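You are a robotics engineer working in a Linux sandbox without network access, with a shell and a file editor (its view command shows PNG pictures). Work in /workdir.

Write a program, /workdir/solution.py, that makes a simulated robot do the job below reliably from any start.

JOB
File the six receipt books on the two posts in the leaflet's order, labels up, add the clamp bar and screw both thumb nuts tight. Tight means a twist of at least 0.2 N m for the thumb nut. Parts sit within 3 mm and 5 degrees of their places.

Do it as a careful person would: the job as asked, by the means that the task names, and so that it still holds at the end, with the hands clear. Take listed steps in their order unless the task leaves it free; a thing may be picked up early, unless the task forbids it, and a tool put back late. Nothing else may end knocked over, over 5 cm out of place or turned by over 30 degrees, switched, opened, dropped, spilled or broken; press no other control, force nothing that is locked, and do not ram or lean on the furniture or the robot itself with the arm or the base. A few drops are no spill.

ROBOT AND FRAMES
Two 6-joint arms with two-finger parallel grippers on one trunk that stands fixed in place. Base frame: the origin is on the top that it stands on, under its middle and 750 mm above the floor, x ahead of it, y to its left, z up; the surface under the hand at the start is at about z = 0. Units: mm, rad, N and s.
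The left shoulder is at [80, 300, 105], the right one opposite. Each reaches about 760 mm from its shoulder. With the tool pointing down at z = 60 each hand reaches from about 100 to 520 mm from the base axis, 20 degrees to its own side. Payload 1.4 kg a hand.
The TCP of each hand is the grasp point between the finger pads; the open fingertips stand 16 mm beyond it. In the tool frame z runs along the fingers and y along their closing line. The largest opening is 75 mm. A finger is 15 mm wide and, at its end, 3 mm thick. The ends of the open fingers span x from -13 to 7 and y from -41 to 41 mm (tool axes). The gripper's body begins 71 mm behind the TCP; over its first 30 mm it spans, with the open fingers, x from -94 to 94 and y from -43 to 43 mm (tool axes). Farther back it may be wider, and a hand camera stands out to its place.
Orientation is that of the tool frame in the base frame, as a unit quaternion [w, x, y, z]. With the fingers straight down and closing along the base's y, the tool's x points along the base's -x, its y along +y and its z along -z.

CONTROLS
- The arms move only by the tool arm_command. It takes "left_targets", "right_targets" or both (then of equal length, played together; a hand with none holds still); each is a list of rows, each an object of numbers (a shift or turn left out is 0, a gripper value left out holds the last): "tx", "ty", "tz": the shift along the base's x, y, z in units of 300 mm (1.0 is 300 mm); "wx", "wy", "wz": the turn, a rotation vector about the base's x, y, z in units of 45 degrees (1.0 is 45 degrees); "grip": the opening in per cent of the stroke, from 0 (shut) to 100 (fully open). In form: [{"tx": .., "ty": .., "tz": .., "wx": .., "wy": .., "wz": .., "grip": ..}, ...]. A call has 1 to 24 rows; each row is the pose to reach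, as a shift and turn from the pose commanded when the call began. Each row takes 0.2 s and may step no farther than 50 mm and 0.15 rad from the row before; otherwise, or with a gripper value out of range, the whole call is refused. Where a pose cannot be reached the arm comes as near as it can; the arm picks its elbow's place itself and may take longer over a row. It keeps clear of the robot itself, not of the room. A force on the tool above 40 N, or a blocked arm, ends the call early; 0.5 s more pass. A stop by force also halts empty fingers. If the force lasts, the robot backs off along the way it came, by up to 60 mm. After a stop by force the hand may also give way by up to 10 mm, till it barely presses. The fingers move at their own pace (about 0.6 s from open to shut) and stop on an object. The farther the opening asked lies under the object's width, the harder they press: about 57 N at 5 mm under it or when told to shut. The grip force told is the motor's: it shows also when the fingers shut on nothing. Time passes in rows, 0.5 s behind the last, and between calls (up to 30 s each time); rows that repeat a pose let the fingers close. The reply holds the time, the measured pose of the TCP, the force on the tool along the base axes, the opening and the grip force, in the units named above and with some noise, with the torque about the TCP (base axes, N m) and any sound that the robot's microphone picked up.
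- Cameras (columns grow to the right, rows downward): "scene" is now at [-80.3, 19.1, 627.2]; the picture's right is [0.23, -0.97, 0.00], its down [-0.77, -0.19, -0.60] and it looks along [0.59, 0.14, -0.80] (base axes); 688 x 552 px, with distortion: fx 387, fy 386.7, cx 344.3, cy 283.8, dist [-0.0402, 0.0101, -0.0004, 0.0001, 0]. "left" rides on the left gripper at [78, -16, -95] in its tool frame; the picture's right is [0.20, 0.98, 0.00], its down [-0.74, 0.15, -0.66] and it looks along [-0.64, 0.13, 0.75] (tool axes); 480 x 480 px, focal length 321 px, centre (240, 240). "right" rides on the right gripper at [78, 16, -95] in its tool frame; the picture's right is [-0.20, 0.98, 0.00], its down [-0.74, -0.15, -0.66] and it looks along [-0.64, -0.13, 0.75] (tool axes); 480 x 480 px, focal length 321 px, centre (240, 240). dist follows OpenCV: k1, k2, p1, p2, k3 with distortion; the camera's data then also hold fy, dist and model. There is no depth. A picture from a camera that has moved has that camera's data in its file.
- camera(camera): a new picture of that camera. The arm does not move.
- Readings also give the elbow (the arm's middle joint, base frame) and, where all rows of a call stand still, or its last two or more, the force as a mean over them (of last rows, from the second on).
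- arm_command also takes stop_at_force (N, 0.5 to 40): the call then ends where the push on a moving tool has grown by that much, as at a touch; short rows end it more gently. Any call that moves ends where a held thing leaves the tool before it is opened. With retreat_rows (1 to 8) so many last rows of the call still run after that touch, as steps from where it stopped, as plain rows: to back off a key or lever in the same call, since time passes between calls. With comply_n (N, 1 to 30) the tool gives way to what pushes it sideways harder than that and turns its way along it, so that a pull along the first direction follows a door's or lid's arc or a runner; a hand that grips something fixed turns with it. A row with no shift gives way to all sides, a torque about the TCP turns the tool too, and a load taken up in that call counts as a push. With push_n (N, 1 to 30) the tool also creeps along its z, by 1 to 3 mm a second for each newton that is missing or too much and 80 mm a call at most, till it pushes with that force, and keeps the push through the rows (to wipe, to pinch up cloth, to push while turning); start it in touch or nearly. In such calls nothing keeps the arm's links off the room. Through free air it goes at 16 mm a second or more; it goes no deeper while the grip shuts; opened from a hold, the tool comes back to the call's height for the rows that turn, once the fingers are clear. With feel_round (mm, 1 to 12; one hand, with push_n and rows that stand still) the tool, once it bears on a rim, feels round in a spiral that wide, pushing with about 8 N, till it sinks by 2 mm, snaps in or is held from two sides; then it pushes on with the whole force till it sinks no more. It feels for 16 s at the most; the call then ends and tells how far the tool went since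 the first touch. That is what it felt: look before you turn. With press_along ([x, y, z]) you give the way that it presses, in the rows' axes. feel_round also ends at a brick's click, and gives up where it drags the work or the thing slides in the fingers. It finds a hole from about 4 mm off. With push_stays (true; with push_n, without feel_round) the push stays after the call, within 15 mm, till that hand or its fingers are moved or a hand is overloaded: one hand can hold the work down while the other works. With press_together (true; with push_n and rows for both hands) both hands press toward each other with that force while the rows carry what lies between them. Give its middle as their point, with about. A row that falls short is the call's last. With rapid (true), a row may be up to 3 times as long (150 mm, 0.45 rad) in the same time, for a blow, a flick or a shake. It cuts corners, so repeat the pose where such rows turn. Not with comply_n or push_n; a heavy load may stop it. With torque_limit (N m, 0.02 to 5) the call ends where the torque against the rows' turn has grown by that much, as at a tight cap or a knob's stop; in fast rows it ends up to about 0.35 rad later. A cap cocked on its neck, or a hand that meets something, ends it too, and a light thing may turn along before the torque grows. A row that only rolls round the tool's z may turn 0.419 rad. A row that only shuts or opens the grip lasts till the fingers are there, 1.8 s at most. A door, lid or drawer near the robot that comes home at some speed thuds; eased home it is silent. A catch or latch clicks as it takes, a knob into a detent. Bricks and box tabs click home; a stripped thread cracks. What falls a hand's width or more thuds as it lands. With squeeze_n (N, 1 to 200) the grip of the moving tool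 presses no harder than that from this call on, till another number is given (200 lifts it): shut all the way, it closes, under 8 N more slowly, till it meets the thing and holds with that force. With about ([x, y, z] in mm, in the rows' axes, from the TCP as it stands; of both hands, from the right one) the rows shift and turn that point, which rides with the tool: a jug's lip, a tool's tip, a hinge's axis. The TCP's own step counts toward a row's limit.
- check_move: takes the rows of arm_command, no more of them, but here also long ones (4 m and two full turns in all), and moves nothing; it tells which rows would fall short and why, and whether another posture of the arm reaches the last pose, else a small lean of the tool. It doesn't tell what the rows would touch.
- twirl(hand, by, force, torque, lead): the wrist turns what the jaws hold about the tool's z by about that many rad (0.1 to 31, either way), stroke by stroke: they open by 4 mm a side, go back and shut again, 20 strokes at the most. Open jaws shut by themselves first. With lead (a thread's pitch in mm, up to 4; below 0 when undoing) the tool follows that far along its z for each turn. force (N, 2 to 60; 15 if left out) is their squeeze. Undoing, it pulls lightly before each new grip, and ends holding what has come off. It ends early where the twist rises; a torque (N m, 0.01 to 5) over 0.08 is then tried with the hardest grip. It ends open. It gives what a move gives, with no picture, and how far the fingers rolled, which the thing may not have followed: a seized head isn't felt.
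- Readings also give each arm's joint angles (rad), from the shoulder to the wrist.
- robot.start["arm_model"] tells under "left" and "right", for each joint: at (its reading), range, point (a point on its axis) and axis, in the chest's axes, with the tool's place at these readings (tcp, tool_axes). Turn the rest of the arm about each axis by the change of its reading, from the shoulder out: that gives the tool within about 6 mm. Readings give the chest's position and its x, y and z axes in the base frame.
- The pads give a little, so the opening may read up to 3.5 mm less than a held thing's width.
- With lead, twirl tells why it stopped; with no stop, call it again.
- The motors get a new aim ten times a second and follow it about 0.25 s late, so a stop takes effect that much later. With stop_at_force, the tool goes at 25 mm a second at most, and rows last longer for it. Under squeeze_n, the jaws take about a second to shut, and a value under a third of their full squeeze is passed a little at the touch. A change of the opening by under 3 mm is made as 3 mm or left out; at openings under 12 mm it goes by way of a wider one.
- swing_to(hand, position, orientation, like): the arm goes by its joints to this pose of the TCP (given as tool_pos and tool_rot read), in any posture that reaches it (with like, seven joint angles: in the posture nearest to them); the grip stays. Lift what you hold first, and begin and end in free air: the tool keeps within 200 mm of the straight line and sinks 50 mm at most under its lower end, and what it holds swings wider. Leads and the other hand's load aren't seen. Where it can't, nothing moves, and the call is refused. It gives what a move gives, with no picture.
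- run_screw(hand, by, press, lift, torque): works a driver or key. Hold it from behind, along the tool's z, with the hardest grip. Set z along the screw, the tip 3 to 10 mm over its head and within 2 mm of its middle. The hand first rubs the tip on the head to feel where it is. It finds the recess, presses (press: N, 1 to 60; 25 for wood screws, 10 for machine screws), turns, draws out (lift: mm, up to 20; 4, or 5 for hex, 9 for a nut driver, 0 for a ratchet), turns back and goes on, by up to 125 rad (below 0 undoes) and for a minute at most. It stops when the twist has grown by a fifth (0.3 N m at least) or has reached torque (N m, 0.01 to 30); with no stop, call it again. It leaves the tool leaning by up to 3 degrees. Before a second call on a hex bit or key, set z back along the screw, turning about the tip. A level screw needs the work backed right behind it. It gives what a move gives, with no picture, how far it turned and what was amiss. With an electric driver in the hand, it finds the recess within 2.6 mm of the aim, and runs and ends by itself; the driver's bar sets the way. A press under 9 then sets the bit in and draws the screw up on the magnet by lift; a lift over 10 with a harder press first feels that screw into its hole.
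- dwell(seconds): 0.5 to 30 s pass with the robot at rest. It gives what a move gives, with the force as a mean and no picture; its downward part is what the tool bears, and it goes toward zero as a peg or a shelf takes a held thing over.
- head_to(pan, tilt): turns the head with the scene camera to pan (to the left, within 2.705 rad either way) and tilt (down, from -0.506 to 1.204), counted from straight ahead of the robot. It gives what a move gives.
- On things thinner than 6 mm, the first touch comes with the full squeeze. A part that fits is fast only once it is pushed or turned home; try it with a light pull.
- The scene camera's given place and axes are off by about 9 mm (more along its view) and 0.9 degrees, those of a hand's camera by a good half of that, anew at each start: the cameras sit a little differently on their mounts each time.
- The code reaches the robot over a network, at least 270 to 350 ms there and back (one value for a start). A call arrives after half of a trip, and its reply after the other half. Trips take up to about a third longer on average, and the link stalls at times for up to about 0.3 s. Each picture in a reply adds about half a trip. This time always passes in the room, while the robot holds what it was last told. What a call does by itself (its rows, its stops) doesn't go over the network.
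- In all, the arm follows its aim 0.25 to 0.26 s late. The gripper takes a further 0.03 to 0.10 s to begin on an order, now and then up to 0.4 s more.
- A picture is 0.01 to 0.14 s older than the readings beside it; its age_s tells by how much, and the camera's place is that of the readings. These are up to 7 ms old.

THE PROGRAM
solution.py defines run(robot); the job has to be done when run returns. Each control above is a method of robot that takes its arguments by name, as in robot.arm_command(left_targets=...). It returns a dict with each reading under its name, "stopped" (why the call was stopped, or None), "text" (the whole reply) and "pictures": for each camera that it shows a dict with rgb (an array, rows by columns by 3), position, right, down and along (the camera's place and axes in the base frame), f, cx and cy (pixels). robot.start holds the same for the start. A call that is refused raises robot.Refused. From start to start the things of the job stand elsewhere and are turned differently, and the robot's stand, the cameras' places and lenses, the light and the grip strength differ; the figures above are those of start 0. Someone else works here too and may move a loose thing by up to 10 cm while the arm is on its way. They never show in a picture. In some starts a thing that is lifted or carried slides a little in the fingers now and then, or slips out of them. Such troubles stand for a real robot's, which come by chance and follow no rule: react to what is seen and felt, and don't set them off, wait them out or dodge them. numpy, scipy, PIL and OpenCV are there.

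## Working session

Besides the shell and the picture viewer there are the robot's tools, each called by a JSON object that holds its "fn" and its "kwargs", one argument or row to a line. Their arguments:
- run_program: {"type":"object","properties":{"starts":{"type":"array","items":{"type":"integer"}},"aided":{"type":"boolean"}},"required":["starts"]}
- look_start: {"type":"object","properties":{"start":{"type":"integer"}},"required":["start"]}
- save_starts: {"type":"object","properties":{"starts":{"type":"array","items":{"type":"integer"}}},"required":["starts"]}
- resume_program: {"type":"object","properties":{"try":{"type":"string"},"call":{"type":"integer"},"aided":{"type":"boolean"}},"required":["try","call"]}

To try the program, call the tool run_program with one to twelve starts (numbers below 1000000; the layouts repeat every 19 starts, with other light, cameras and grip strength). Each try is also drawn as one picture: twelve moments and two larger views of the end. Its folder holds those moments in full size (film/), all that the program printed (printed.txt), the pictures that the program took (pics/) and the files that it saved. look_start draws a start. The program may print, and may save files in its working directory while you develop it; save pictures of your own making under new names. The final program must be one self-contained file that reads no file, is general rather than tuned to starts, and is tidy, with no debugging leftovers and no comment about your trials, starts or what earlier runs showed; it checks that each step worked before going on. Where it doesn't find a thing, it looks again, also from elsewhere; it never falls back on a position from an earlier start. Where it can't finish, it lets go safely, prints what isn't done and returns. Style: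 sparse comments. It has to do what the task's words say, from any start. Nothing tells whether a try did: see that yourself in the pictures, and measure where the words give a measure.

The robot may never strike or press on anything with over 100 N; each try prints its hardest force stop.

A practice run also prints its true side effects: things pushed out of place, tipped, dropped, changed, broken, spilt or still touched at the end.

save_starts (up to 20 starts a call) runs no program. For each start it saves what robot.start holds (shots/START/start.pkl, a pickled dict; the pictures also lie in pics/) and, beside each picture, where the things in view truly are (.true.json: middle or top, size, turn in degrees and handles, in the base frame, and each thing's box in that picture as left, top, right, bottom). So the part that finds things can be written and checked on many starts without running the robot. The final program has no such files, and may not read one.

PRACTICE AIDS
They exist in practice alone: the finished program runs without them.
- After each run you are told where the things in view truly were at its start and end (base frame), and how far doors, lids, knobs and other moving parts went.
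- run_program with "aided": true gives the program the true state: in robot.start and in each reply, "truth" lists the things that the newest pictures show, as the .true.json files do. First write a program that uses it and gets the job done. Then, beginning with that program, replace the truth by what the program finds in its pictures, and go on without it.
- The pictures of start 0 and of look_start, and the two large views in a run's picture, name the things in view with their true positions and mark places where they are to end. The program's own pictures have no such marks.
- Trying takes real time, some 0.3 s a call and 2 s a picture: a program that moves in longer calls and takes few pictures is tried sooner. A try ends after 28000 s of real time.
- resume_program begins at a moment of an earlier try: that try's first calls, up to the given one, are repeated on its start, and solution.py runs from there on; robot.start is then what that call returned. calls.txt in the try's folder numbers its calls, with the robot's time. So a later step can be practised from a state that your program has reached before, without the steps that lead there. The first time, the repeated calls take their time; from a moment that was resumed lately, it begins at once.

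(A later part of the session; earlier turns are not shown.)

```bash
cd /workdir && cat src/30_vision.py
```

```text
DESK_COLOUR = np.array([160.0, 163.0, 140.0])
FINGER_TIP = np.array([5.0, 1.5, 16.0])
FINGER_SECTIONS = [(16, -6, 7, 2.5), (-14, -23, 7, 9), (-62, -75, 8, 30)]


def ramp(x, at, width):
    return np.clip((x - at) / width + 0.5, 0, 1)


def sample(image, uv):
    uv = np.asarray(uv, np.float32)
    return cv2.remap(image, uv, None, cv2.INTER_LINEAR, borderMode=cv2.BORDER_REPLICATE)


def off_desk_colour(pixels):
    return norm((pixels + 1) / (pixels + 1).sum(-1, keepdims=True) - DESK_COLOUR / DESK_COLOUR.sum(), axis=-1)


class View:
    """A picture with the pose of its camera."""

    def __init__(self, picture, T):
        self.T = T
        self.focal = np.array([picture['f'], picture.get('fy', picture['f'])])
        self.centre = np.array([picture['cx'], picture['cy']]) - 0.5
        self.dist = np.array(picture.get('dist', np.zeros(5)), float)
        self.raw = cv2.GaussianBlur(picture['rgb'].astype(np.float32), (0, 0), 0.6)
        self.size = np.array(self.raw.shape[1::-1])
        self.blocked = np.zeros(self.raw.shape[:2], np.uint8)
        self.solids = {}

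    def desk_pixels(self):
        """A sample of the pixels that lie over the work area."""
        v, u = np.mgrid[0:self.size[1]:3, 0:self.size[0]:3].reshape(2, -1)
        keep = (self.blocked[v, u] == 0) & in_work_area(self.ground(np.c_[u, v], 0))
        return self.raw[v[keep], u[keep]]

    def balance(self, cast):
        """Takes out the camera's colour cast and sets the brightness by the desk top."""
        pixels = self.desk_pixels() * cast
        desk = pixels[(off_desk_colour(pixels) < 0.022) & (pixels.mean(1) > 60)]
        level = DESK_COLOUR.mean() / np.median(desk.mean(1)) if len(desk) > 400 else 1.1
        self.image = self.raw * np.float32(cast * level)
        self.hue, self.saturation, self.value = cv2.split(cv2.cvtColor(self.image / 255, cv2.COLOR_RGB2HSV))
        self.maps = {}
        return self

    @property
    def eye(self):
        return self.T[:3, 3]

    def project(self, P):
        C = (P - self.eye) @ self.T[:3, :3]
        xy = np.clip(C[..., :2] / np.maximum(C[..., 2:], 1), -20, 20)
        if self.dist.any():
            r2 = np.minimum((xy ** 2).sum(-1, keepdims=True), 3)
            xy = xy * (1 + self.dist[0] * r2 + self.dist[1] * r2 ** 2)
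        return xy * self.focal + self.centre

    def ground(self, uv, z):
        """Where the pixels' rays meet the height z."""
        xy = (uv - self.centre) / self.focal
        r2 = (xy ** 2).sum(-1, keepdims=True)
        xy = xy / (1 + self.dist[0] * r2 + self.dist[1] * r2 ** 2)
        ray = np.concatenate([xy, np.ones_like(r2)], -1) @ self.T[:3, :3].T
        return self.eye + ray * (z - self.eye[2]) / np.minimum(ray[..., 2:], -1e-3)

    def visible(self, uv):
        within = ((uv > 3) & (uv < self.size - 4)).all(-1)
        u, v = np.moveaxis(np.clip(np.rint(uv), 0, self.size - 1).astype(int), -1, 0)
        return within & (self.blocked[v, u] == 0)

    def cover(self, P, grow=3):
        hull = cv2.convexHull(np.rint(self.project(P)).astype(np.int32))
        cv2.fillConvexPoly(self.blocked, hull, 1)
        cv2.polylines(self.blocked, [hull], True, 1, 2 * grow + 1)

    def cover_hand(self, tool, opening, grow=3):
        for side in (-1, 1):
            rings = [corners([x0, opening / 2, z], [x1, opening / 2 + thick, z]) * [1, side, 1]
                     for z, x0, x1, thick in FINGER_SECTIONS]
            for pair in zip(rings, rings[1:]):
                self.cover(apply(tool, np.vstack(pair)), grow)
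        self.cover(apply(tool, corners([-90, -62, -90], [14, 62, -60])), grow)

    def tinted(self, hue, width, saturation):
        key = (hue, width, saturation)
        if key not in self.maps:
            off = abs((self.hue - hue + 180) % 360 - 180)
            self.maps[key] = np.float32(ramp(-off, -width, 4) * ramp(self.saturation, saturation, 0.1)
                                        * ramp(self.value, 0.09, 0.06))
        return self.maps[key]

    def gradients(self, blur):
        if blur not in self.maps:
            soft = cv2.GaussianBlur(self.image, (0, 0), blur)
            self.maps[blur] = [cv2.Sobel(soft, -1, dx, 1 - dx, scale=blur / 8) for dx in (1, 0)]
        return self.maps[blur]

    def dark(self):
        if 'dark' not in self.maps:
            warm = self.image[..., 0] - self.image[..., 2]
            self.maps['dark'] = np.float32(ramp(-self.value, -0.34, 0.14) * ramp(-abs(warm + 4), -22, 12))
        return self.maps['dark']


def in_work_area(P):
    x, y = P[..., 0], abs(P[..., 1])
    return (x > 70) & (np.hypot(x - 60, y - 300) < 580) & (y < 600) & (np.hypot(x - 60, y - 300) > 65)


def colour_cast(views):
    """The channel gains that give the desk top its own colour."""
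    pixels = np.vstack([view.desk_pixels() for view in views])
    pixels, cast = pixels[(pixels.mean(1) > 80) & (pixels.mean(1) < 200)], np.ones(3)
    for spread in (0.1, 0.06, 0.04, 0.025, 0.02):
        desk = pixels[off_desk_colour(pixels * cast) < spread]
        if len(desk) > 100:
            cast = np.median(DESK_COLOUR / (desk + 1) * desk.mean(1, keepdims=True), 0) / DESK_COLOUR.mean()
    return cast


# An outline is an array of samples: point, tangent, inward direction, and whether the part's colour ends there.

def line(a, b, inward, spacing=3.0, bounds=True):
    a, b = np.array(a, float), np.array(b, float)
    length = norm(b - a)
    steps = np.linspace(1.5, length - 1.5, max(2, int(length / spacing)))
    rest = np.r_[(b - a) / length, inward, bounds]
    return np.c_[a + np.outer(steps, rest[:3]), np.tile(rest, (len(steps), 1))]


def ring(centre, radius, outward, count=12, bounds=True):
    a = np.arange(count) * 2 * np.pi / count
    N = np.c_[np.cos(a), np.sin(a), 0 * a]
    return np.c_[centre + radius * N, np.cross(Z, N), N * (1 if outward else -1), np.full(count, bounds)]


def rod_side(a, b, radius, eye, toward, spacing=3.0, bounds=True):
    """The outline of a round rod on the side given by toward."""
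    a, b = np.array(a, float), np.array(b, float)
    sight = (eye - a) - unit(b - a) * ((eye - a) @ unit(b - a))
    side = unit(np.cross(b - a, sight))
    side *= 1 if side @ toward >= 0 else -1
    lean = min(radius / norm(sight), 0.9)
    out = side * np.sqrt(1 - lean ** 2) + unit(sight) * lean
    return line(a + radius * out, b + radius * out, -out, spacing, bounds)


def box_outline(lo, hi, bevel, eye, spacing=3.0, bounds=True):
    lo, hi = np.array(lo, float) + bevel, np.array(hi, float) - bevel
    edges = []
    for i in range(3):
        j, k = (i + 1) % 3, (i + 2) % 3
        for sj, sk in itertools.product((-1, 1), repeat=2):
            a, b, toward = lo.copy(), hi.copy(), np.zeros(3)
            a[j] = b[j] = hi[j] if sj > 0 else lo[j]
            a[k] = b[k] = hi[k] if sk > 0 else lo[k]
            toward[j], toward[k] = sj, sk
            if (sj * (eye[j] - a[j]) > bevel) != (sk * (eye[k] - a[k]) > bevel) and hi[i] - lo[i] > 4:
                edges.append(rod_side(a, b, bevel, eye, toward, spacing, bounds))
    return np.vstack(edges)


def behind(P, eye, lo, hi):
    """Which points a box hides from the eye."""
    d = P - eye + 1e-9
    t0, t1 = (np.array(lo) - eye) / d, (np.array(hi) - eye) / d
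    enter, leave = np.minimum(t0, t1).max(1), np.maximum(t0, t1).min(1)
    return (enter < leave) & (enter < 1) & (leave > 0)


def outline_in(view, part, T):
    E = part.outline(apply(inv(T), view.eye))
    for other, S in view.solids.items():
        if other is not part:
            for lo, hi in other.boxes:
                E = E[~behind(apply(inv(S) @ T, E[:, :3]), apply(inv(S), view.eye), lo - 1, hi + 1)]
    return E


def shown(view, part, T):
    """The points of the part's outline that the view shows, in the part's frame."""
    P = outline_in(view, part, T)[:, :3]
    return P[view.visible(view.project(apply(T, P)))]


def across(view, T, E):
    """The samples' pixels and unit normals that point into the part."""
    uv = view.project(apply(T, E[:, :3]))
    t = unit(view.project(apply(T, E[:, :3] + 0.3 * E[:, 3:6])) - uv)
    n = np.c_[-t[:, 1], t[:, 0]]
    inward = view.project(apply(T, E[:, :3] + 0.3 * E[:, 6:9])) - uv
    return uv, t, n * np.where((inward * n).sum(1) < 0, -1, 1)[:, None]


def search(view, part, poses, span, step, keep=3):
    """The best of these poses, each shifted over the desk, by how well the part's colour fills its outline."""
    colour = part.colour(view)
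    grid = np.arange(-span, span + 0.1, step)
    shifts = np.array([[x, y, 0] for x in grid for y in grid])
    scale = view.focal[0] / norm(poses[0][:3, 3] - view.eye)
    soft = cv2.GaussianBlur(colour, (0, 0), max(0.5, 0.35 * step * scale))
    found = []
    for T in poses:
        E = outline_in(view, part, T)
        E = E[E[:, 9] > 0]
        E = E[::max(1, len(E) // 60)]
        if len(E) < 8:
            continue
        n = across(view, T, E)[2] * max(1.2, min(0.7 * step, 3) * scale)
        uv = view.project(apply(T, E[:, :3]) + shifts[:, None])
        score = np.where(view.visible(uv), sample(soft, uv + n) - sample(soft, uv - n), 0.08).mean(1)
        found.append((score.max(), pose(shifts[score.argmax()]) @ T))
    return sorted(found, key=lambda f: -f[0])[:keep]


def edge_search(view, part, poses, span, rise, step, keep=4):
    """The best few of these poses, each shifted about, by how well edges run along the part's outline."""
    grid = np.arange(-span, span + 0.1, step)
    shifts = np.array(list(itertools.product(grid, grid, np.arange(-rise, rise + 0.1, 2 * step))))
    found = []
    for T in poses:
        E = outline_in(view, part, T)
        uv, _, n = across(view, T, E)
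        near = (abs(uv - view.centre) < view.centre + 30).all(1)
        if near.sum() < 8:
            continue
        uv = view.project(apply(T, E[near, :3]) + shifts[:, None])
        slope = sum(sample(g, uv) * n[near, i, None] for i, g in enumerate(view.gradients(max(1.0, 1.2 * step))))
        score = np.where(view.visible(uv), np.tanh(norm(slope, axis=2) / 12), 0.25).mean(1)
        for _ in range(keep):
            best = shifts[score.argmax()]
            found.append((score.max(), pose(best) @ T))
            score[norm((shifts - best) * [1, 1, 0.3], axis=1) < 2.2 * step] = 0
    return [T for _, T in sorted(found, key=lambda f: -f[0])[:keep]] or poses[:1]


def swivelled(T, *angles):
    return [moved(T, np.r_[0, 0, 0, 0, 0, rad(angle)]) for angle in angles]


def find_edges(view, part, T, reach):
    """For each sample of the outline, the likeliest edge within reach pixels and its weight."""
    E = outline_in(view, part, T)
    uv, t, n = across(view, T, E)
    seen = view.visible(uv)
    E, uv, t, n = E[seen], uv[seen], t[seen], n[seen]
    if not len(E):
        return E, uv, n, np.zeros(0)
    s = np.arange(-reach - 2, reach + 2.1, 0.5)
    grid = uv[:, None] + s[:, None] * n[:, None]
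    profile = sum(sample(view.image, grid + a * t[:, None]) for a in (-1, 0, 1)) / 3
    slope = norm(profile[:, 2:] - profile[:, :-2], axis=2)
    colour = sample(part.colour(view), grid)
    ends = np.where(E[:, 9:] > 0, colour[:, 8:] * (1 - 0.9 * colour[:, :-8]), 1)
    score = slope[:, 3:-3] * ends
    best = (score * np.exp(-0.5 * (s[4:-4] / (reach + 0.5)) ** 2)).argmax(1)
    rows = np.arange(len(E))
    peak = slope[rows[:, None], best[:, None] + np.arange(7)]
    peak = np.maximum(peak - 0.55 * peak.max(1, keepdims=True), 0) + 1e-9
    edge = uv + n * (s[4:-4][best] + 0.5 * (peak @ np.arange(-3, 4)) / peak.sum(1))[:, None]
    return E, edge, n, np.clip((score[rows, best] - 4) / 10, 0, 1) * view.visible(edge)


class Fit:
    """A part's pose fitted to the edges in some views.

    prior is a pose, sigma its spread: shifts (mm) and turns (degrees) in the base's axes."""

    PIXEL_NOISE = 0.6

    def __init__(self, views, part, T, reaches=(8, 5, 3, 2, 2), prior=None, sigma=(30, 30, 10, 10, 10, 20)):
        prior = T if prior is None else prior
        stiffness = np.diag(1 / np.r_[sigma[:3], rad(sigma[3:])] ** 2)
        for reach in reaches:
            found = [(view,) + find_edges(view, part, T, reach) for view in views]
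            strength = np.concatenate([f[4] for f in found])
            for i in range(4):
                r, J = map(np.concatenate, zip(*[self.misfit(T, *f[:4]) for f in found]))
                w = strength / (1 + (r / max(0.7, reach / (1 + i))) ** 2) ** 2
                noise = max(self.PIXEL_NOISE, reach / 3) ** 2
                self.information = J.T @ (J * w[:, None]) / noise
                pull = J.T @ (w * r) / noise + stiffness @ gap(prior, T)
                T = moved(T, -np.linalg.solve(self.information + stiffness, pull))
        self.T, self.count = T, len(r)
        self.score = strength @ (abs(r) < 1.1) / max(self.count, 12)

    def covariance(self, shift, degrees):
        """The pose's spread, with that of the camera's own place added."""
        own = 6 * np.linalg.inv(self.information + np.diag([1e-3] * 3 + [1] * 3))
        return own + np.diag(np.repeat([shift, rad(degrees)], 3) ** 2)

    @staticmethod
    def misfit(T, view, E, edge, n):
        P = apply(T, E[:, :3])
        uv = view.project(P)
        grad = np.stack([((view.project(P + 0.05 * axis) - uv) * n).sum(1) for axis in (X, Y, Z)], 1) / 0.05
        return ((uv - edge) * n).sum(1), np.c_[grad, np.cross(P - T[:3, 3], grad)]


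def best_fit(view, part, starts, prior, sigma):
    return max((Fit([view], part, T, (5, 3, 2, 2), prior, sigma) for T in starts), key=lambda fit: fit.score)


def fit_together(views, part, T):
    """Score and pose of a part by several views, whose cameras may each be a little off."""
    fits = [Fit([view], part, T, (5, 3, 2, 2), sigma=(5, 5, 4, 8, 8, 8)) for view in views]
    weights = [np.linalg.inv(fit.covariance(2.0, 0.7)) for fit in fits]
    T = moved(T, np.linalg.solve(sum(weights), sum(W @ gap(T, fit.T) for W, fit in zip(weights, fits))))
    return np.mean([Fit([view], part, T, (5, 3, 2), sigma=(3, 3, 3, 1, 1, 1)).score for view in views]), T


def patches(view, part, floor):
    """Where the colour patches that may be the part lie, if it rests at about that height."""
    mask = np.uint8((part.colour(view) > 0.5) & (view.blocked == 0))
    mask = cv2.morphologyEx(mask, cv2.MORPH_OPEN, np.ones((3, 3), np.uint8))
    _, labels, stats, middles = cv2.connectedComponentsWithStats(mask)
    found = []
    for label in np.nonzero(stats[1:, 4] >= 16)[0] + 1:
        P = view.ground(middles[label], floor + 15)
        size = stats[label, 4] * (norm(P - view.eye) / view.focal[0]) ** 2 / part.AREA
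        if in_work_area(P) and 0.15 < size < 6:
            found.append((abs(np.log(size)), P))
            if size > 1.6:
                pixels = np.argwhere(labels == label)[:, ::-1]
                along = (pixels - middles[label]) @ np.linalg.svd(pixels - middles[label], False)[2][0]
                found += [(1, view.ground(pixels[half].mean(0), floor + 15)) for half in (along < 0, along > 0)]
    return [P - Z * 15 for _, P in sorted(found, key=lambda f: f[0])]


def match(view, part, P):
    """Fits of the ways the part may lie near P, best first."""
    found = [guess for poses in part.LYING
             for guess in search(view, part, pose(P) @ poses, 8 * part.STEP, part.STEP, max(2, 4 // len(part.LYING)))]
    scale = view.focal[0] / norm(P - view.eye)
    reaches = (8, 5, 3, 2, 2) if scale * part.STEP > 2.5 else (4, 3, 2, 2)
    fits = [Fit([view], part, T, reaches, sigma=(30, 30, 4, 3, 3, 20)) for filled, T in found if filled > 0.2]
    return sorted(fits, key=lambda fit: -fit.score)
```

```bash
cd /workdir && cat src/40_parts.py
```

```text
# Sizes in mm. Each part's frame has its origin in its underside, x along its length and z up.
POST_X, POST_Y, POST_RADIUS, POST_TOP = 40.0, 14.0, 2.2, 103.0
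BOARD, PLATE, BOOK, BAR = 8.0, 16.0, 12.0, 4.0
STACK = PLATE + 6 * BOOK
STEEPEST = rad([50, 38, 0])
NUT_OPENING, NUT_TRAVEL, THREAD_PITCH, HARDEST = 32.0, 4.3, 0.8, 200.0


def resting(rolls, yaws, middle):
    """Poses about the origin, a list for each of the rolls: (angle about the part's x, height of its middle)."""
    return [[flat(0, 0, z, rad(yaw)) @ turn(X * rad(roll)) @ pose(-Z * middle) for yaw in yaws] for roll, z in rolls]


def fingertips_at(P, yaw, pitch):
    return downward(P, yaw, pitch) @ pose(-Z * FINGER_TIP[2])


class Grasp:
    """A tool pose in the part's frame.

    fits tells whether the part can be filed from it, squared how the closing fingers turn the part."""

    def __init__(self, tool, width, cost, fits=True, squared=np.eye(4)):
        self.tool, self.held = squared @ tool, inv(tool)
        self.width, self.cost, self.fits = width, cost, fits


class Part:
    POLISH, LEVEL, LOOK, SQUEEZE = (30, 30, 6, 6, 6, 10), 4, (240, 0), 40.0

    @property
    def kind(self):
        return self.name

    @property
    def middle(self):
        return self.boxes[0].mean(0)

    def corners(self):
        return np.vstack([corners(*box) for box in self.boxes])

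    def cloud(self):
        """Points about 10 mm apart that fill the part."""
        grids = [np.meshgrid(*[np.linspace(a, b, int((b - a) / 12) + 2) for a, b in box.T]) for box in self.boxes]
        return np.vstack([np.reshape(grid, (3, -1)).T for grid in grids])

    def grasp_frame(self, T):
        return levelled(T, self.middle) if tilt_of(T) < rad(self.LEVEL) else T

    def lowest(self, T):
        P = self.corners()
        return P[(P @ T[2, :3]).argmin()]


class Book(Part):
    AREA, STEP, SURE, UPRIGHT = 4000, 3.0, 0.55, rad(25)
    HOLES, PLAY = [[-POST_X, POST_Y, 0], [POST_X, POST_Y, 0]], 1.8
    LYING = resting([(0, BOARD)], range(0, 360, 10), 0)

    def __init__(self, index, month, tint):
        self.name, self.tint, self.tab = f'{month} book', tint, -60.0 + 24 * index
        self.seats = [pose([0, 0, PLATE + BOOK * index])]
        self.boxes = np.array([[[-75, -24, 0], [75, 24, BOOK]], [[self.tab - 11, -29, 8], [self.tab + 11, -24, BOOK]]])
        x, y0, y1, z = 55.5, -19.1, 5.1, BOOK
        front = line([-75, -24, z], [75, -24, z], Y)
        self.face = np.vstack([
            line([-x, y0, z], [x, y0, z], -Y), line([-x, y1, z], [x, y1, z], Y),
            line([-x, y0, z], [-x, y1, z], -X, 2), line([x, y0, z], [x, y1, z], X, 2),
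            ring([-POST_X, POST_Y, z], 3.2, True), ring([POST_X, POST_Y, z], 3.2, True),
            line([-75, -24, z], [-75, 24, z], X), line([75, -24, z], [75, 24, z], -X),
            front[abs(front[:, 0] - self.tab) > 18]])

    def colour(self, view):
        return view.tinted(*self.tint)

    def outline(self, eye):
        if eye[1] < 24:
            return np.vstack([self.face, line([-75, 24, BOOK], [75, 24, BOOK], -Y)])
        ends = [line([x, 24, 0], [x, 24, BOOK], -np.sign(x) * X) for x in (-75, 75) if unit(eye - Y * 24)[1] > 0.3]
        return np.vstack([self.face, line([-75, 24, 0], [75, 24, 0], -Y), *ends])

    def grasps(self, T):
        return [Grasp(fingertips_at([x, 0, 3 + abs(pitch) / 15], yaw, rad(pitch)), 48, abs(x) / 15 + abs(pitch) / 8,
                      abs(x) < 45)
                for x in (0, -16, 16, -28, 28, -40, 40, -55, 55) if abs(x - self.tab) > 27
                for yaw in (0, np.pi) for pitch in (0, 10, -10, 20, -20, 30)]


class Posts:
    """What shows of the posts, in the base's frame."""

    def __init__(self, base):
        self.base, self.colour = base, base.colour

    def outline(self, eye):
        edges = []
        for x in (-POST_X, POST_X):
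            foot, top = np.array([[x, POST_Y, PLATE + 4], [x, POST_Y, POST_TOP - POST_RADIUS]])
            side = unit(np.cross(Z, eye - top))
            up = unit(np.cross(eye - top, side))
            edges += [rod_side(foot, top, POST_RADIUS, eye, s * side, 2, False) for s in (-1, 1)]
            for a in rad([-50, -25, 0, 25, 50]):
                out = up * np.cos(a) + side * np.sin(a)
                edges.append([np.r_[top + POST_RADIUS * out, np.cross(out, unit(eye - top)), -out, 0]])
        return self.base.uncovered(np.vstack(edges), eye)


class Base(Part):
    name = 'base'
    AREA, STEP, SURE = 14000, 3.0, 0.5
    LYING = resting([(0, 0)], range(0, 360, 10), 0)
    POLISH = (30, 30, 3, 0.5, 0.5, 10)

    def __init__(self):
        self.filed, self.posts = [], Posts(self)
        self.frame = np.array([[[-94.8, -44.7, 2], [94.8, 44.7, PLATE]]] + [
            [[x - 2.5, POST_Y - 2.5, PLATE], [x + 2.5, POST_Y + 2.5, POST_TOP]] for x in (-POST_X, POST_X)])

    @property
    def boxes(self):
        return np.vstack([self.frame] + [part.boxes + part.seats[0][:3, 3] for part in self.filed])

    @property
    def top(self):
        """The height of what a part would come to lie on."""
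        return PLATE + BOOK * sum(isinstance(part, Book) for part in self.filed)

    @property
    def marks(self):
        """The things to sight the base by, best first, with their poses on it."""
        return [(part, part.seats[0]) for part in self.filed if isinstance(part, Book)][-1:] + [(self, np.eye(4))]

    def colour(self, view):
        return view.dark()

    def uncovered(self, E, eye):
        for lo, hi in self.boxes[3:]:
            E = E[~behind(E[:, :3], eye, lo - 1.5, hi + 1.5)]
        return E

    def outline(self, eye):
        return np.vstack([self.uncovered(box_outline(*self.frame[0], 2, eye, 4), eye), self.posts.outline(eye)])


class Bar(Part):
    name = 'clamp bar'
    AREA, STEP, SURE, UPRIGHT = 600, 1.5, 0.4, rad(25)
    HOLES, PLAY, LOOK = [[-POST_X, 0, 0], [POST_X, 0, 0]], 1.4, (180, 0)
    LYING = resting([(0, 17)], range(0, 180, 10), 10) + resting([(99, 8)], range(0, 360, 10), 10)
    boxes = np.array([[[-17.3, -5.8, BAR], [17.3, 5.8, 20]], [[-60, -9, 0], [60, 9, BAR]]])
    seats = [flat(0, POST_Y, STACK, yaw) for yaw in (0, np.pi)]

    def colour(self, view):
        return view.dark()

    def outline(self, eye):
        """The plate's sides mirror the desk, so its face alone counts unless it is seen edge on."""
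        handle, plate = self.boxes
        if abs(unit(eye)[2]) > 0.3:
            (x, y, _), z = plate[1], BAR * (eye[2] > 0)
            steel = [ring([end, 0, z], 2.95, True, 12, False) for end in (-POST_X, POST_X)]
            for s in (-1, 1):
                steel += [line([-x, s * y, z], [x, s * y, z], -s * Y, 4, False),
                          line([s * x, -y, z], [s * x, y, z], -s * X, 3, False)]
        else:
            steel = [box_outline(*plate, 0.2, eye, 4, False)]
        steel, black = np.vstack(steel), box_outline(*handle, 0.1, eye, 2)
        return np.vstack([steel[~behind(steel[:, :3], eye, *handle)],
                          black[~behind(black[:, :3], eye, plate[0], plate[1] - Z)]])

    def grasp_frame(self, T):
        """A bar that leans a little is squared up by the closing fingers."""
        roll = np.arctan2(T[2, 1], T[2, 2])
        if abs(roll) > rad(45):
            return T
        return T @ pose(self.middle) @ turn(-X * roll) @ pose(Z * 7 * abs(roll) - self.middle)

    def grasps(self, T):
        if tilt_of(T) < rad(45):
            return [Grasp(fingertips_at([0, 0, 8.5 + abs(pitch) / 12], yaw, rad(pitch)), 12, abs(pitch) / 8)
                    for yaw in (0, np.pi) for pitch in (0, 10, -10, 20, -20, 30)]
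        up = np.sign(T[2, 1])
        plate, low_edge = pose(Z * BAR / 2) @ turn(-X * up * np.pi / 2), pose(-Y * up * 9)
        return [Grasp(plate @ fingertips_at([x, 0, 0], yaw, rad(pitch)), BAR, abs(x) / 15 + abs(pitch) / 8 + lean / 15,
                      False, low_edge @ turn(-X * up * rad(lean)) @ inv(low_edge))
                for x in (-32, 32, -45, 45) for yaw in (0, np.pi) for pitch in (0, 15, -15) for lean in (0, 9, 18, 27)]


class Nut(Part):
    kind = 'thumb nut'
    AREA, STEP, SURE, UPRIGHT = 500, 1.5, 0.6, rad(60)
    HOLES, PLAY = [[0, 0, 0]], 1.1
    POLISH, LEVEL, LOOK, SQUEEZE = (30, 30, 6, 2, 2, 2), 5, (160, 20), HARDEST
    LYING = (resting([(0, 7.5), (0, 15.5), (180, 7.5)], [0], 7.5)
             + resting([(20, 9), (48, 11), (90, 12.5), (130, 11)], range(0, 360, 30), 7.5))
    RADIUS, HEIGHT, COLLAR = 12.6, 15.0, 4.85
    boxes = np.array([[[-11.5, -11.5, COLLAR], [11.5, 11.5, HEIGHT]], [[-5, -5, 0], [5, 5, COLLAR]]])

    def __init__(self, name, x):
        self.name = f'{name} thumb nut'
        self.seats = [pose([x, POST_Y, STACK + BAR])]

    def colour(self, view):
        return view.tinted(44, 20, 0.6)

    def outline(self, eye):
        edges, side = [], np.cross(Z, eye)
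        for z, radius, facing in ((self.HEIGHT, self.RADIUS, eye[2] > self.HEIGHT),
                                  (self.COLLAR, self.RADIUS, eye[2] < self.COLLAR), (0, 6.3, eye[2] < 0)):
            E = ring([0, 0, z], radius, False, int(2.6 * radius))
            wall = ((E[:, :3] - eye) * E[:, 6:9]).sum(1) > 0
            E[:, 9] = (wall != facing) & (z > 0)
            if z == 0 and not facing:
                wall &= norm((E[:, :3] + (eye - E[:, :3]) * self.COLLAR / max(eye[2], 1))[:, :2], axis=1) > 13
            edges.append(E[wall | facing])
        if not -10 < eye[2] < self.HEIGHT + 10:
            edges.append(ring([0, 0, self.HEIGHT if eye[2] > 0 else 0], 2.6, True, 12, False))
        if norm(eye[:2]) > 2 * self.RADIUS:
            edges += [rod_side(Z * self.COLLAR, Z * self.HEIGHT, self.RADIUS, eye, s * side, 2) for s in (-1, 1)]
        return np.vstack(edges)

    def grasp_frame(self, T):
        """A tipped nut's x is turned toward where it leans."""
        if tilt_of(T) < rad(self.LEVEL):
            return levelled(T, self.middle)
        return T @ turn(Z * np.arctan2(-T[2, 1], -T[2, 0]))

    def grasp(self, yaw, pitch):
        return Grasp(fingertips_at([0, 0, 6.5 + abs(pitch) / 20], rad(yaw), rad(pitch)), 25, abs(pitch) / 12)

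    def grasps(self, T):
        if tilt_of(T) < rad(self.LEVEL):
            return [self.grasp(yaw, pitch) for yaw in range(0, 360, 20) for pitch in (0, 10, 20, 30, 36, -10)]
        T, grasps = self.grasp_frame(T), []
        toward = np.arctan2(T[1, 2], T[0, 2])
        for lean, side in itertools.product(rad(np.arange(-18, 39, 7)), (-1, 1)):
            tool = fingertips_at(apply(T, self.middle), toward + (side > 0) * np.pi, side * lean) @ pose(Z * 5)
            lowest = apply(tool, corners([-6, 0, 16], [7, 0, 16]))[:, 2].min()
            grasps.append(Grasp(inv(T) @ raised(tool, max(0, 3 - lowest)), 25, abs(tilt_of(T) - lean) * 4, False))
        return grasps


def levelled(T, point):
    """The pose stood upright about a point of the part."""
    upright = turn(unit(np.cross(T[:3, 2], Z)) * tilt_of(T)) @ pose(R=T[:3, :3])
    return pose(apply(T, point)) @ upright @ pose(-point)


BOOKS = [Book(i, month, tint) for i, (month, tint) in enumerate([
    ('January', (219, 22, 0.35)), ('February', (47, 10, 0.57)), ('March', (139, 30, 0.3)),
    ('April', (3, 11, 0.45)), ('May', (268, 24, 0.22)), ('June', (24, 9, 0.6))])]
```

```bash
cd /workdir && cat src/50_calib.py src/60_desk.py
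```

```text
def finger_tips(views, arm):
    """Directions of both finger tips in the hand camera: they stay dark while the background changes."""
    bright = np.sort([view.image.sum(2) for view in views], 0)[-2]
    view, tips = views[0], []
    for P in apply(inv(arm.mount), open_tips()):
        u, v = np.clip(np.rint(P[:2] / P[2] * view.focal + view.centre), 60, 420).astype(int)
        patch = cv2.resize(bright[v - 60:v + 60, u - 60:u + 60], None, fx=4, fy=4, interpolation=cv2.INTER_LINEAR)
        dark = patch < np.median(patch[:120]) * 0.72
        labels = cv2.connectedComponents(dark.astype(np.uint8))[1]
        rows, columns = np.nonzero(labels == np.bincount(labels[-1][dark[-1]], minlength=2)[1:].argmax() + 1)
        if len(rows) < 2000 or rows.min() < 8:
            return None
        top = rows < rows.min() + 12
        tips.append([u - 60 + (columns[top].mean() - 1.5) / 4, v - 60 + (rows.min() - 2) / 4])
    return (np.array(tips) - view.centre) / view.focal


def open_tips():
    return (FINGER_TIP + Y * OPEN / 2) * [[1, -1, 1], [1, 1, 1]]


def carried(J, lever):
    """Twists (columns) moved to a point that lies lever away."""
    return np.vstack([J[:3] + np.cross(J[3:].T, lever).T, J[3:]])


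def calibrate(arms, tips, sightings, places):
    """Fits the arms' joint offsets, their camera mounts, their feet and the parts' places to what was seen.

    A sighting is (arm, joint angles, part, its pose in the camera frame, covariance in the base's axes)."""
    parts = list(dict.fromkeys(s[2] for s in sightings))
    column = {arm: 15 * i for i, arm in enumerate(arms)}
    column.update({part: 15 * len(arms) + 6 * i for i, part in enumerate(parts)})
    size = 15 * len(arms) + 6 * len(parts)
    spread = np.r_[rad([1.5, 2, 2, 2, 2, 3]), 6, 6, 6, rad([0.6] * 3), 10, 10, 10]

    def add(r, covariance, limit, *blocks):
        J = np.zeros((len(r), size))
        for at, block in blocks:
            J[:, at:at + block.shape[1]] = block
        W = np.linalg.inv(covariance)
        W = W / (1 + r @ W @ r / limit ** 2)
        normal[:] += J.T @ W @ J
        pull[:] += J.T @ W @ r

    for limit in (100, 100, 30, 10, 6, 4, 4, 4, 4, 4):
        normal, pull = np.zeros((size, size)), np.zeros(size)
        for arm in arms:
            at = column[arm]
            add(np.r_[arm.offsets, gap(arm.given_mount, arm.mount), arm.shift], np.diag(spread ** 2), 100,
                (at, np.eye(15)))
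            add(gap(arm.tool, arm.pose_at(arm.home))[:3], np.eye(3) * 4 ** 2, 100,
                (at, arm.chain(arm.home + arm.offsets)[1][:3]), (at + 12, np.eye(3)))
            for tip, seen in zip(open_tips(), tips.get(arm, ())):
                P = apply(inv(arm.mount), tip)
                J = np.c_[np.eye(2), -P[:2] / P[2]] / P[2] @ arm.mount[:3, :3].T
                J = J @ carried(np.eye(6), tip - arm.mount[:3, 3])[:3]
                add(P[:2] / P[2] - seen, np.eye(2) * 0.0015 ** 2, 2 * limit, (at + 6, -J))
        for arm, q, part, seen, covariance in sightings:
            tool, J = arm.pose_at(q), arm.chain(q + arm.offsets)[1]
            camera = tool @ arm.mount
            T = camera @ seen
            mount = carried(np.kron(np.eye(2), tool[:3, :3]), T[:3, 3] - camera[:3, 3])
            add(gap(places[part], T), covariance, limit, (column[part], -np.eye(6)),
                (column[arm], np.c_[carried(J, T[:3, 3] - tool[:3, 3]), mount, np.eye(6)[:, :3]]))
        for part in parts:
            T, on_board = places[part], isinstance(part, Book)
            r = np.r_[T[2, 3] - BOARD * on_board, -T[1, 2], T[0, 2]]
            add(r, np.diag([0.4, rad(0.15), rad(0.15)]) ** 2, limit if on_board else 100, (column[part] + 2, np.eye(3)))
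        step = -np.linalg.solve(normal + 1e-6 * np.eye(size), pull)
        for arm in arms:
            x = step[column[arm]:]
            arm.offsets, arm.mount, arm.shift = arm.offsets + x[:6], moved(arm.mount, x[6:12]), arm.shift + x[12:15]
        for part in parts:
            places[part] = moved(places[part], step[column[part]:])


def hand_boxes(opening):
    fingers = [np.sort(np.array([[x, opening / 2, z0], [8, opening / 2 + thick, z1]]) * [1, side, 1], 0)
               for x, thick, z0, z1 in ((-7, 4, 6, 16), (-14, 6, -4, 6), (-25, 10, -16, -4), (-48, 20, -40, -16),
                                        (-75, 28, -71, -40)) for side in (-1, 1)]
    return np.array(fingers + [[[-94, -55, -200], [94, 55, -71]]])


def distance_to_boxes(P, boxes):
    outside = np.maximum(np.maximum(boxes[:, 0] - P[:, None], P[:, None] - boxes[:, 1]), 0)
    return np.sqrt((outside ** 2).sum(2).min()) if len(P) else np.inf


class Desk:
    """What is known of the things on the desk, and how to move and look among them."""

    def __init__(self, robot):
        self.robot = robot
        self.arms = [Arm(robot, side) for side in ('left', 'right')]
        self.base, self.bar = Base(), Bar()
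        self.nuts = [Nut('first', -POST_X), Nut('second', POST_X)]
        self.parts = [*BOOKS, self.bar, *self.nuts]
        self.places, self.examined, self.decoys, self.last_seen = {}, set(), [], {}
        self.overview, self.head_error = None, np.eye(4)
        self.spots_seen = [(450, -270), (450, 270)]
        self.set_borders()

    def obstacles(self, *without):
        return np.vstack([np.zeros((0, 3))] + [apply(T, part.cloud()) for part, T in self.places.items()
                                               if part not in without])

    def clearance(self, tool, opening, points, held=None, floor=0):
        """Distance of the hand and what it holds from the points, the desk top and the work area's borders."""
        near = points[norm(points - apply(tool, [0, 0, -50]), axis=1) < 200]
        room = 60
        for T, boxes in [(tool, hand_boxes(opening))] + [(tool @ H, part.boxes) for part, H in (held or {}).items()]:
            x, y, z = apply(T, boxes[:, CORNERS, [0, 1, 2]].reshape(-1, 3)).T
            beside = np.max([np.minimum(y - self.sides[0], self.sides[1] - y) + 0.6 * z, z - 110, 250 - x], 0)
            room = min(room, distance_to_boxes(apply(inv(T), near), boxes), z.min() - floor, beside.min(),
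                       (self.far_edge + 0.5 * z - x).min())
        return room

    def make_room(self, arm):
        for other in self.arms:
            if other is not arm:
                self.park(other)

    def permits(self, arm, path):
        """Whether the hand keeps clear of the robot's own body on a way that ends near it."""
        if not arm.cramped(path[-1]):
            return True
        self.make_room(arm)
        return arm.allows(path)

    def travel(self, arm, goal, opening=None):
        self.make_room(arm)
        self.go(arm, goal, opening)

    def go(self, arm, goal, opening):
        """Goes to joint angles by the lowest way that keeps clear of things."""
        if goal is None:
            raise Failed('out of reach')
        points, ends = self.obstacles(), (arm.pose, arm.pose_at(goal))
        width = max(arm.opening, opening or 0)
        rooms = [self.clearance(T, width, points, arm.held) for T in ends]
        ways = []
        for height, radius in itertools.product(range(0, 221, 20), (0, 190)):
            path = []
            for T in ends:
                out = np.r_[T[:2, 3] - arm.foot, 0]
                shift = Z * max(0, height - T[2, 3]) + unit(out) * max(0, radius - norm(out))
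                if norm(shift) > 3:
                    path.append(arm.reach(pose(shift) @ T))
            path.append(goal)
            if any(q is None for q in path) or radius and all(norm(T[:2, 3] - arm.foot) > radius for T in ends):
                continue
            steps = [a + (b - a) * s for a, b in zip([arm.q] + path, path)
                     for s in np.linspace(0, 1, int(abs(b - a).max() / 0.05) + 2)]
            spare = min(self.clearance(T, width, points, arm.held) + 2
                        - min(30, *[room + 0.25 * norm((T - end)[:3, 3]) for room, end in zip(rooms, ends)])
                        for T in map(arm.pose_at, steps))
            if spare > max([-20] + [way[0] for way in ways]) and (not any(map(arm.cramped, steps)) or arm.allows(path)):
                ways.append((spare, path))
                if spare >= 0:
                    break
        if not ways:
            raise Failed('no clear way')
        path = ways[-1][1]
        stopped = arm.follow([q for q in path[:-1] for _ in (0, 1)] + [goal], 25 if arm.held else 35, opening)
        if stopped:
            raise Failed(stopped)

    def park(self, arm):
        side = np.sign(arm.foot[1])
        T = downward([140, 500 * side, 150], rad(68) * side)
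        if norm(arm.pose[:3, 3] - T[:3, 3]) > 60:
            self.go(arm, arm.reach(T), None if arm.held else OPEN)

    def look(self, arm):
        view = View(arm.look(), arm.pose @ arm.mount)
        view.cover_hand(arm.pose, arm.opening)
        view.solids = {part: arm.pose @ H for part, H in arm.held.items()}
        return view.balance(arm.cast)

    def viewpoint(self, arm, P, swing, distance, pitch=0, lean=0, margin=25):
        """Joint angles that show P clear of the fingers, with the camera swung round from straight outward."""
        out, points = unit(np.r_[P[:2] - arm.foot, 0]), self.obstacles()
        for farther, more in itertools.product((0, 40, 80), (0, 10, -10, 20, -20, 30, 40)):
            T = downward([0, 0, 0], np.arctan2(out[1], out[0]) + rad(swing), rad(pitch))
            T = turn(np.cross(out, Z) * rad(lean + more)) @ T
            T = pose(P - apply(T @ arm.mount, unit(np.array([0, -0.35, 1])) * (distance + farther))) @ T
            q = arm.solve(T, 0.06)
            if q is not None and self.clearance(T, OPEN, points) > margin and self.permits(arm, [q]):
                return q
        return None

    def over_base(self, P, margin):
        return self.base in self.places and (abs(apply(inv(self.places[self.base]), P)[:2]) - [95, 45]).max() < margin

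    def buried(self, view, P):
        """Whether the stack stands between the camera and a point."""
        if not self.base.filed:
            return False
        P, eye = apply(inv(self.places[self.base]), [P, view.eye])
        return behind(P[None], eye, [-77, -29, -30], [77, 26, self.base.top - 3])[0]

    def candidates(self, view, part, marks, within, keep=1):
        """Fits of the part near some marks, best first, without those that have proved false."""
        spots = patches(view, part, 0)
        if part in self.last_seen:
            spots = [P for P in patches(view, part, self.base.top - BOARD) if self.over_base(P, 10)][:3] + spots
        spots = [P for P in spots if not len(marks) or norm(marks - P[:2], axis=1).min() < within]
        taken = [(other, T[:2, 3]) for other, T in self.places.items() if other is not part] + self.decoys
        taken += [(other, apply(self.places[self.base], other.seats[0][:3, 3])[:2]) for other in self.base.filed]
        fits = [fit for P in spots[:8] for fit in match(view, part, P)[:keep]
                if fit.score > 0.35 and (part is self.base or not self.buried(view, apply(fit.T, part.middle)))]
        return sorted((fit for fit in fits if not any(
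            other.kind == part.kind and norm(xy - fit.T[:2, 3]) < 15 for other, xy in taken)), key=lambda fit: -fit.score)

    def survey(self):
        """Finds the base and the loose parts with the head camera, and notes those that have moved."""
        for arm in self.arms:
            self.park(arm)
        picture = self.robot.camera(camera='scene')['pictures']['scene']
        view = self.overview = View(picture, self.head_error @ camera_pose(picture))
        view.balance(colour_cast([view]))
        busy = self.base.filed + [part for arm in self.arms for part in arm.held]
        loose = [self.base] + [part for part in self.parts if part not in busy]
        for part in sorted(loose, key=lambda part: (part.AREA < 1000, part not in self.places)):
            T = self.places.get(part)
            if T is None or not search(view, part, [T], 6, 1.5)[0][0] > 0.25:
                marks = [S[:2, 3] for other, S in self.places.items() if other.AREA > 1000 > part.AREA]
                fits = self.candidates(view, part, np.array(marks), 250)
                if fits and (T is None or norm(gap(T, fits[0].T)[:2]) > 12):
                    self.places[part] = T = fits[0].T
                    self.examined.discard(part)
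            if T is not None:
                for box in part.boxes:
                    view.cover(apply(T, corners(*box)), 0)
        view.blocked[:] = 0
        self.set_borders()

    def set_borders(self):
        """The desk is taken to be free as far as parts have been seen to lie."""
        self.spots_seen += [self.places[part][:2, 3] for part in self.examined if part in self.places]
        x, y = np.array(self.spots_seen + [T[:2, 3] for T in self.places.values()]).T
        self.far_edge, self.sides = x.max() + 80, (y.min() - 110, y.max() + 110)

    def calibrate(self):
        """Looks at the books and the base in many postures to learn where the hands and cameras truly are."""
        marks = [part for part in [self.base, *BOOKS] if part in self.places]
        looks, tips, rough = [], {}, dict(self.places)
        for arm in self.arms:
            books = sorted(marks[1:], key=lambda part: abs(norm(self.places[part][:2, 3] - arm.foot) - 230))
            far = min(books, key=lambda part: abs(norm(self.places[part][:2, 3] - arm.foot) - 380))
            plan = [(books[0], 200, [(0, -15), (80, 0), (-80, 0)]), (far, 200, [(-60, 0), (0, 25), (60, 0)]),
                    (self.base, 260, [(75, 0), (0, 15), (-75, 0)])]
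            views = []
            for part, distance, angles in plan:
                for swing, lean in angles:
                    q = self.viewpoint(arm, apply(self.places[part], Z * 20), swing, distance, 0, lean, 45)
                    if q is not None:
                        self.travel(arm, q, OPEN)
                        views.append(View(arm.look(), arm.pose @ arm.mount))
                        views[-1].cover_hand(arm.pose, OPEN, 20)
                        looks.append((arm, arm.q, views[-1]))
            if len(views) < 3:
                raise Failed('too few views')
            arm.cast = colour_cast(views)
            seen = finger_tips([view.balance(arm.cast) for view in views], arm)
            if seen is not None:
                tips[arm] = seen
        for span, grow in ((44, 20), (12, 3)):
            sightings = []
            for arm, q, view in looks:
                view.T, view.blocked[:] = arm.pose_at(q) @ arm.mount, 0
                view.cover_hand(arm.pose_at(q), OPEN, grow)
                for part in marks:
                    T = self.places[part]
                    share = len(shown(view, part, T)) / len(outline_in(view, part, T))
                    if share > 0.55 and norm(T[:3, 3] - view.eye) < 380:
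                        guesses = [T @ turn(Z * rad(a)) for a in (-5, 0, 5)]
                        fit = Fit([view], part, search(view, part, guesses, span, 4, 1)[0][1])
                        if fit.score > 0.6:
                            sightings.append((arm, q, part, inv(view.T) @ fit.T, fit.covariance(0.5, 0.12)))
            log('sightings', [(s[0].side[0], s[2].name[:3]) for s in sightings])
            if any(sum(s[0] is arm for s in sightings) < 3 for arm in self.arms):
                raise Failed('too few sightings')
            calibrate(self.arms, tips, sightings, self.places)
        self.examined = {s[2] for s in sightings}
        self.align_head(rough, self.examined)

    def align_head(self, rough, known):
        """Corrects the head camera by the parts whose places are now known, and the other places with it."""
        view, given = self.overview, self.overview.T
        pixels = np.vstack([view.project(apply(rough[part], part.corners()[:8])) for part in known])
        points = np.vstack([apply(self.places[part], part.corners()[:8]) for part in known])
        others = {part: view.project(apply(T, part.middle)) for part, T in rough.items() if part not in known}

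        def misfit(x):
            view.T = moved(given, x)
            return np.r_[(view.project(points) - pixels).ravel(), x / [9, 9, 9, 0.02, 0.02, 0.02]]

        view.T = moved(given, least_squares(misfit, np.zeros(6), loss='soft_l1', x_scale='jac').x)
        self.head_error = view.T @ inv(given) @ self.head_error
        for part, uv in others.items():
            self.places[part] = pose(view.ground(uv, 14) - apply(rough[part], part.middle)) @ rough[part]

    def views_of(self, P, distance, pitch):
        """Two views of a point from different sides."""
        for arm in sorted(self.arms, key=lambda arm: norm(P[:2] - arm.foot)):
            views = []
            for swings in ((45, 70, 20), (-45, -70, -20, 0)):
                goals = (self.viewpoint(arm, P, swing, distance, pitch) for swing in swings)
                q = next((q for q in goals if q is not None), None)
                with suppress(Failed):
                    self.travel(arm, q, None if arm.held else OPEN)
                    views.append(self.look(arm))
            if views:
                return views
        return []

    def examine(self, part, P):
        """Looks closely at how a part near P lies; tells whether it is there."""
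        views = self.views_of(P, *part.LOOK)
        guesses = [fit.T for view in views for fit in self.candidates(view, part, P[None, :2], 130, 3)[:4]]
        guesses += [levelled(T, part.middle) for T in guesses[:1] if tilt_of(T) < rad(35)]
        if part in self.last_seen and self.over_base(P, 0):
            guesses += [T for view in views[:1]
                        for T in edge_search(view, part, [self.places[self.base] @ part.seats[0]], 6, 9, 1.5, 2)]
        found = [fit_together(views, part, T) for T in guesses]
        log('   examine', part.name, P, *[f'\n        {s:.2f} {show(T)}' for s, T in sorted(found, key=lambda f: -f[0])[:4]])
        score, T = max(found, key=lambda f: f[0], default=(0, None))
        if score > part.SURE:
            self.places[part] = T
            self.examined.add(part)
            self.set_borders()
        return part in self.examined

    def locate(self, part):
        """Makes sure that it is known how a part lies."""
        if part in self.examined:
            return
        self.decoys = []
        last = self.last_seen.get(part, np.array([400, 0, 0]))
        if part in self.last_seen and self.over_base(last, 30):
            self.places.pop(part, None)
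            if self.examine(part, apply(self.places[self.base], part.seats[0][:3, 3])):
                return
        for _ in range(3):
            if part not in self.places:
                self.survey()
            if part not in self.places:
                break
            if self.examine(part, apply(self.places[part], part.middle)):
                return
            self.decoys.append((part, self.places.pop(part)[:2, 3]))
        self.decoys = []
        grid = np.array(list(itertools.product((180, 330, 480), range(-450, 451, 150), [12])), float)
        for P in [np.r_[last[:2], 12]] + sorted(grid, key=lambda P: norm((P - last)[:2])):
            if self.sides[0] < P[1] < self.sides[1] and self.examine(part, P):
                return
        raise Failed('it is nowhere to be seen')

    def bare_desk(self):
        """For points on the desk, how far the overview shows it bare around them."""
        view = self.overview
        P = np.stack(np.meshgrid(np.arange(0, 600, 4), np.arange(-600, 600, 4), [0], indexing='ij'), -1)[:, :, 0]
        pixels = sample(view.image, view.project(P))
        bare = (off_desk_colour(pixels) < 0.035) & (pixels.mean(2) > 70) & (pixels.mean(2) < 205)
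        bare = cv2.morphologyEx(np.uint8(bare & in_work_area(P)), cv2.MORPH_CLOSE, np.ones((2, 2), np.uint8))
        room = 4 * cv2.distanceTransform(bare, cv2.DIST_L2, 3)
        return lambda Q: sample(room, (Q[None, :, 1::-1] + [600, 0]) / 4)[0]
```

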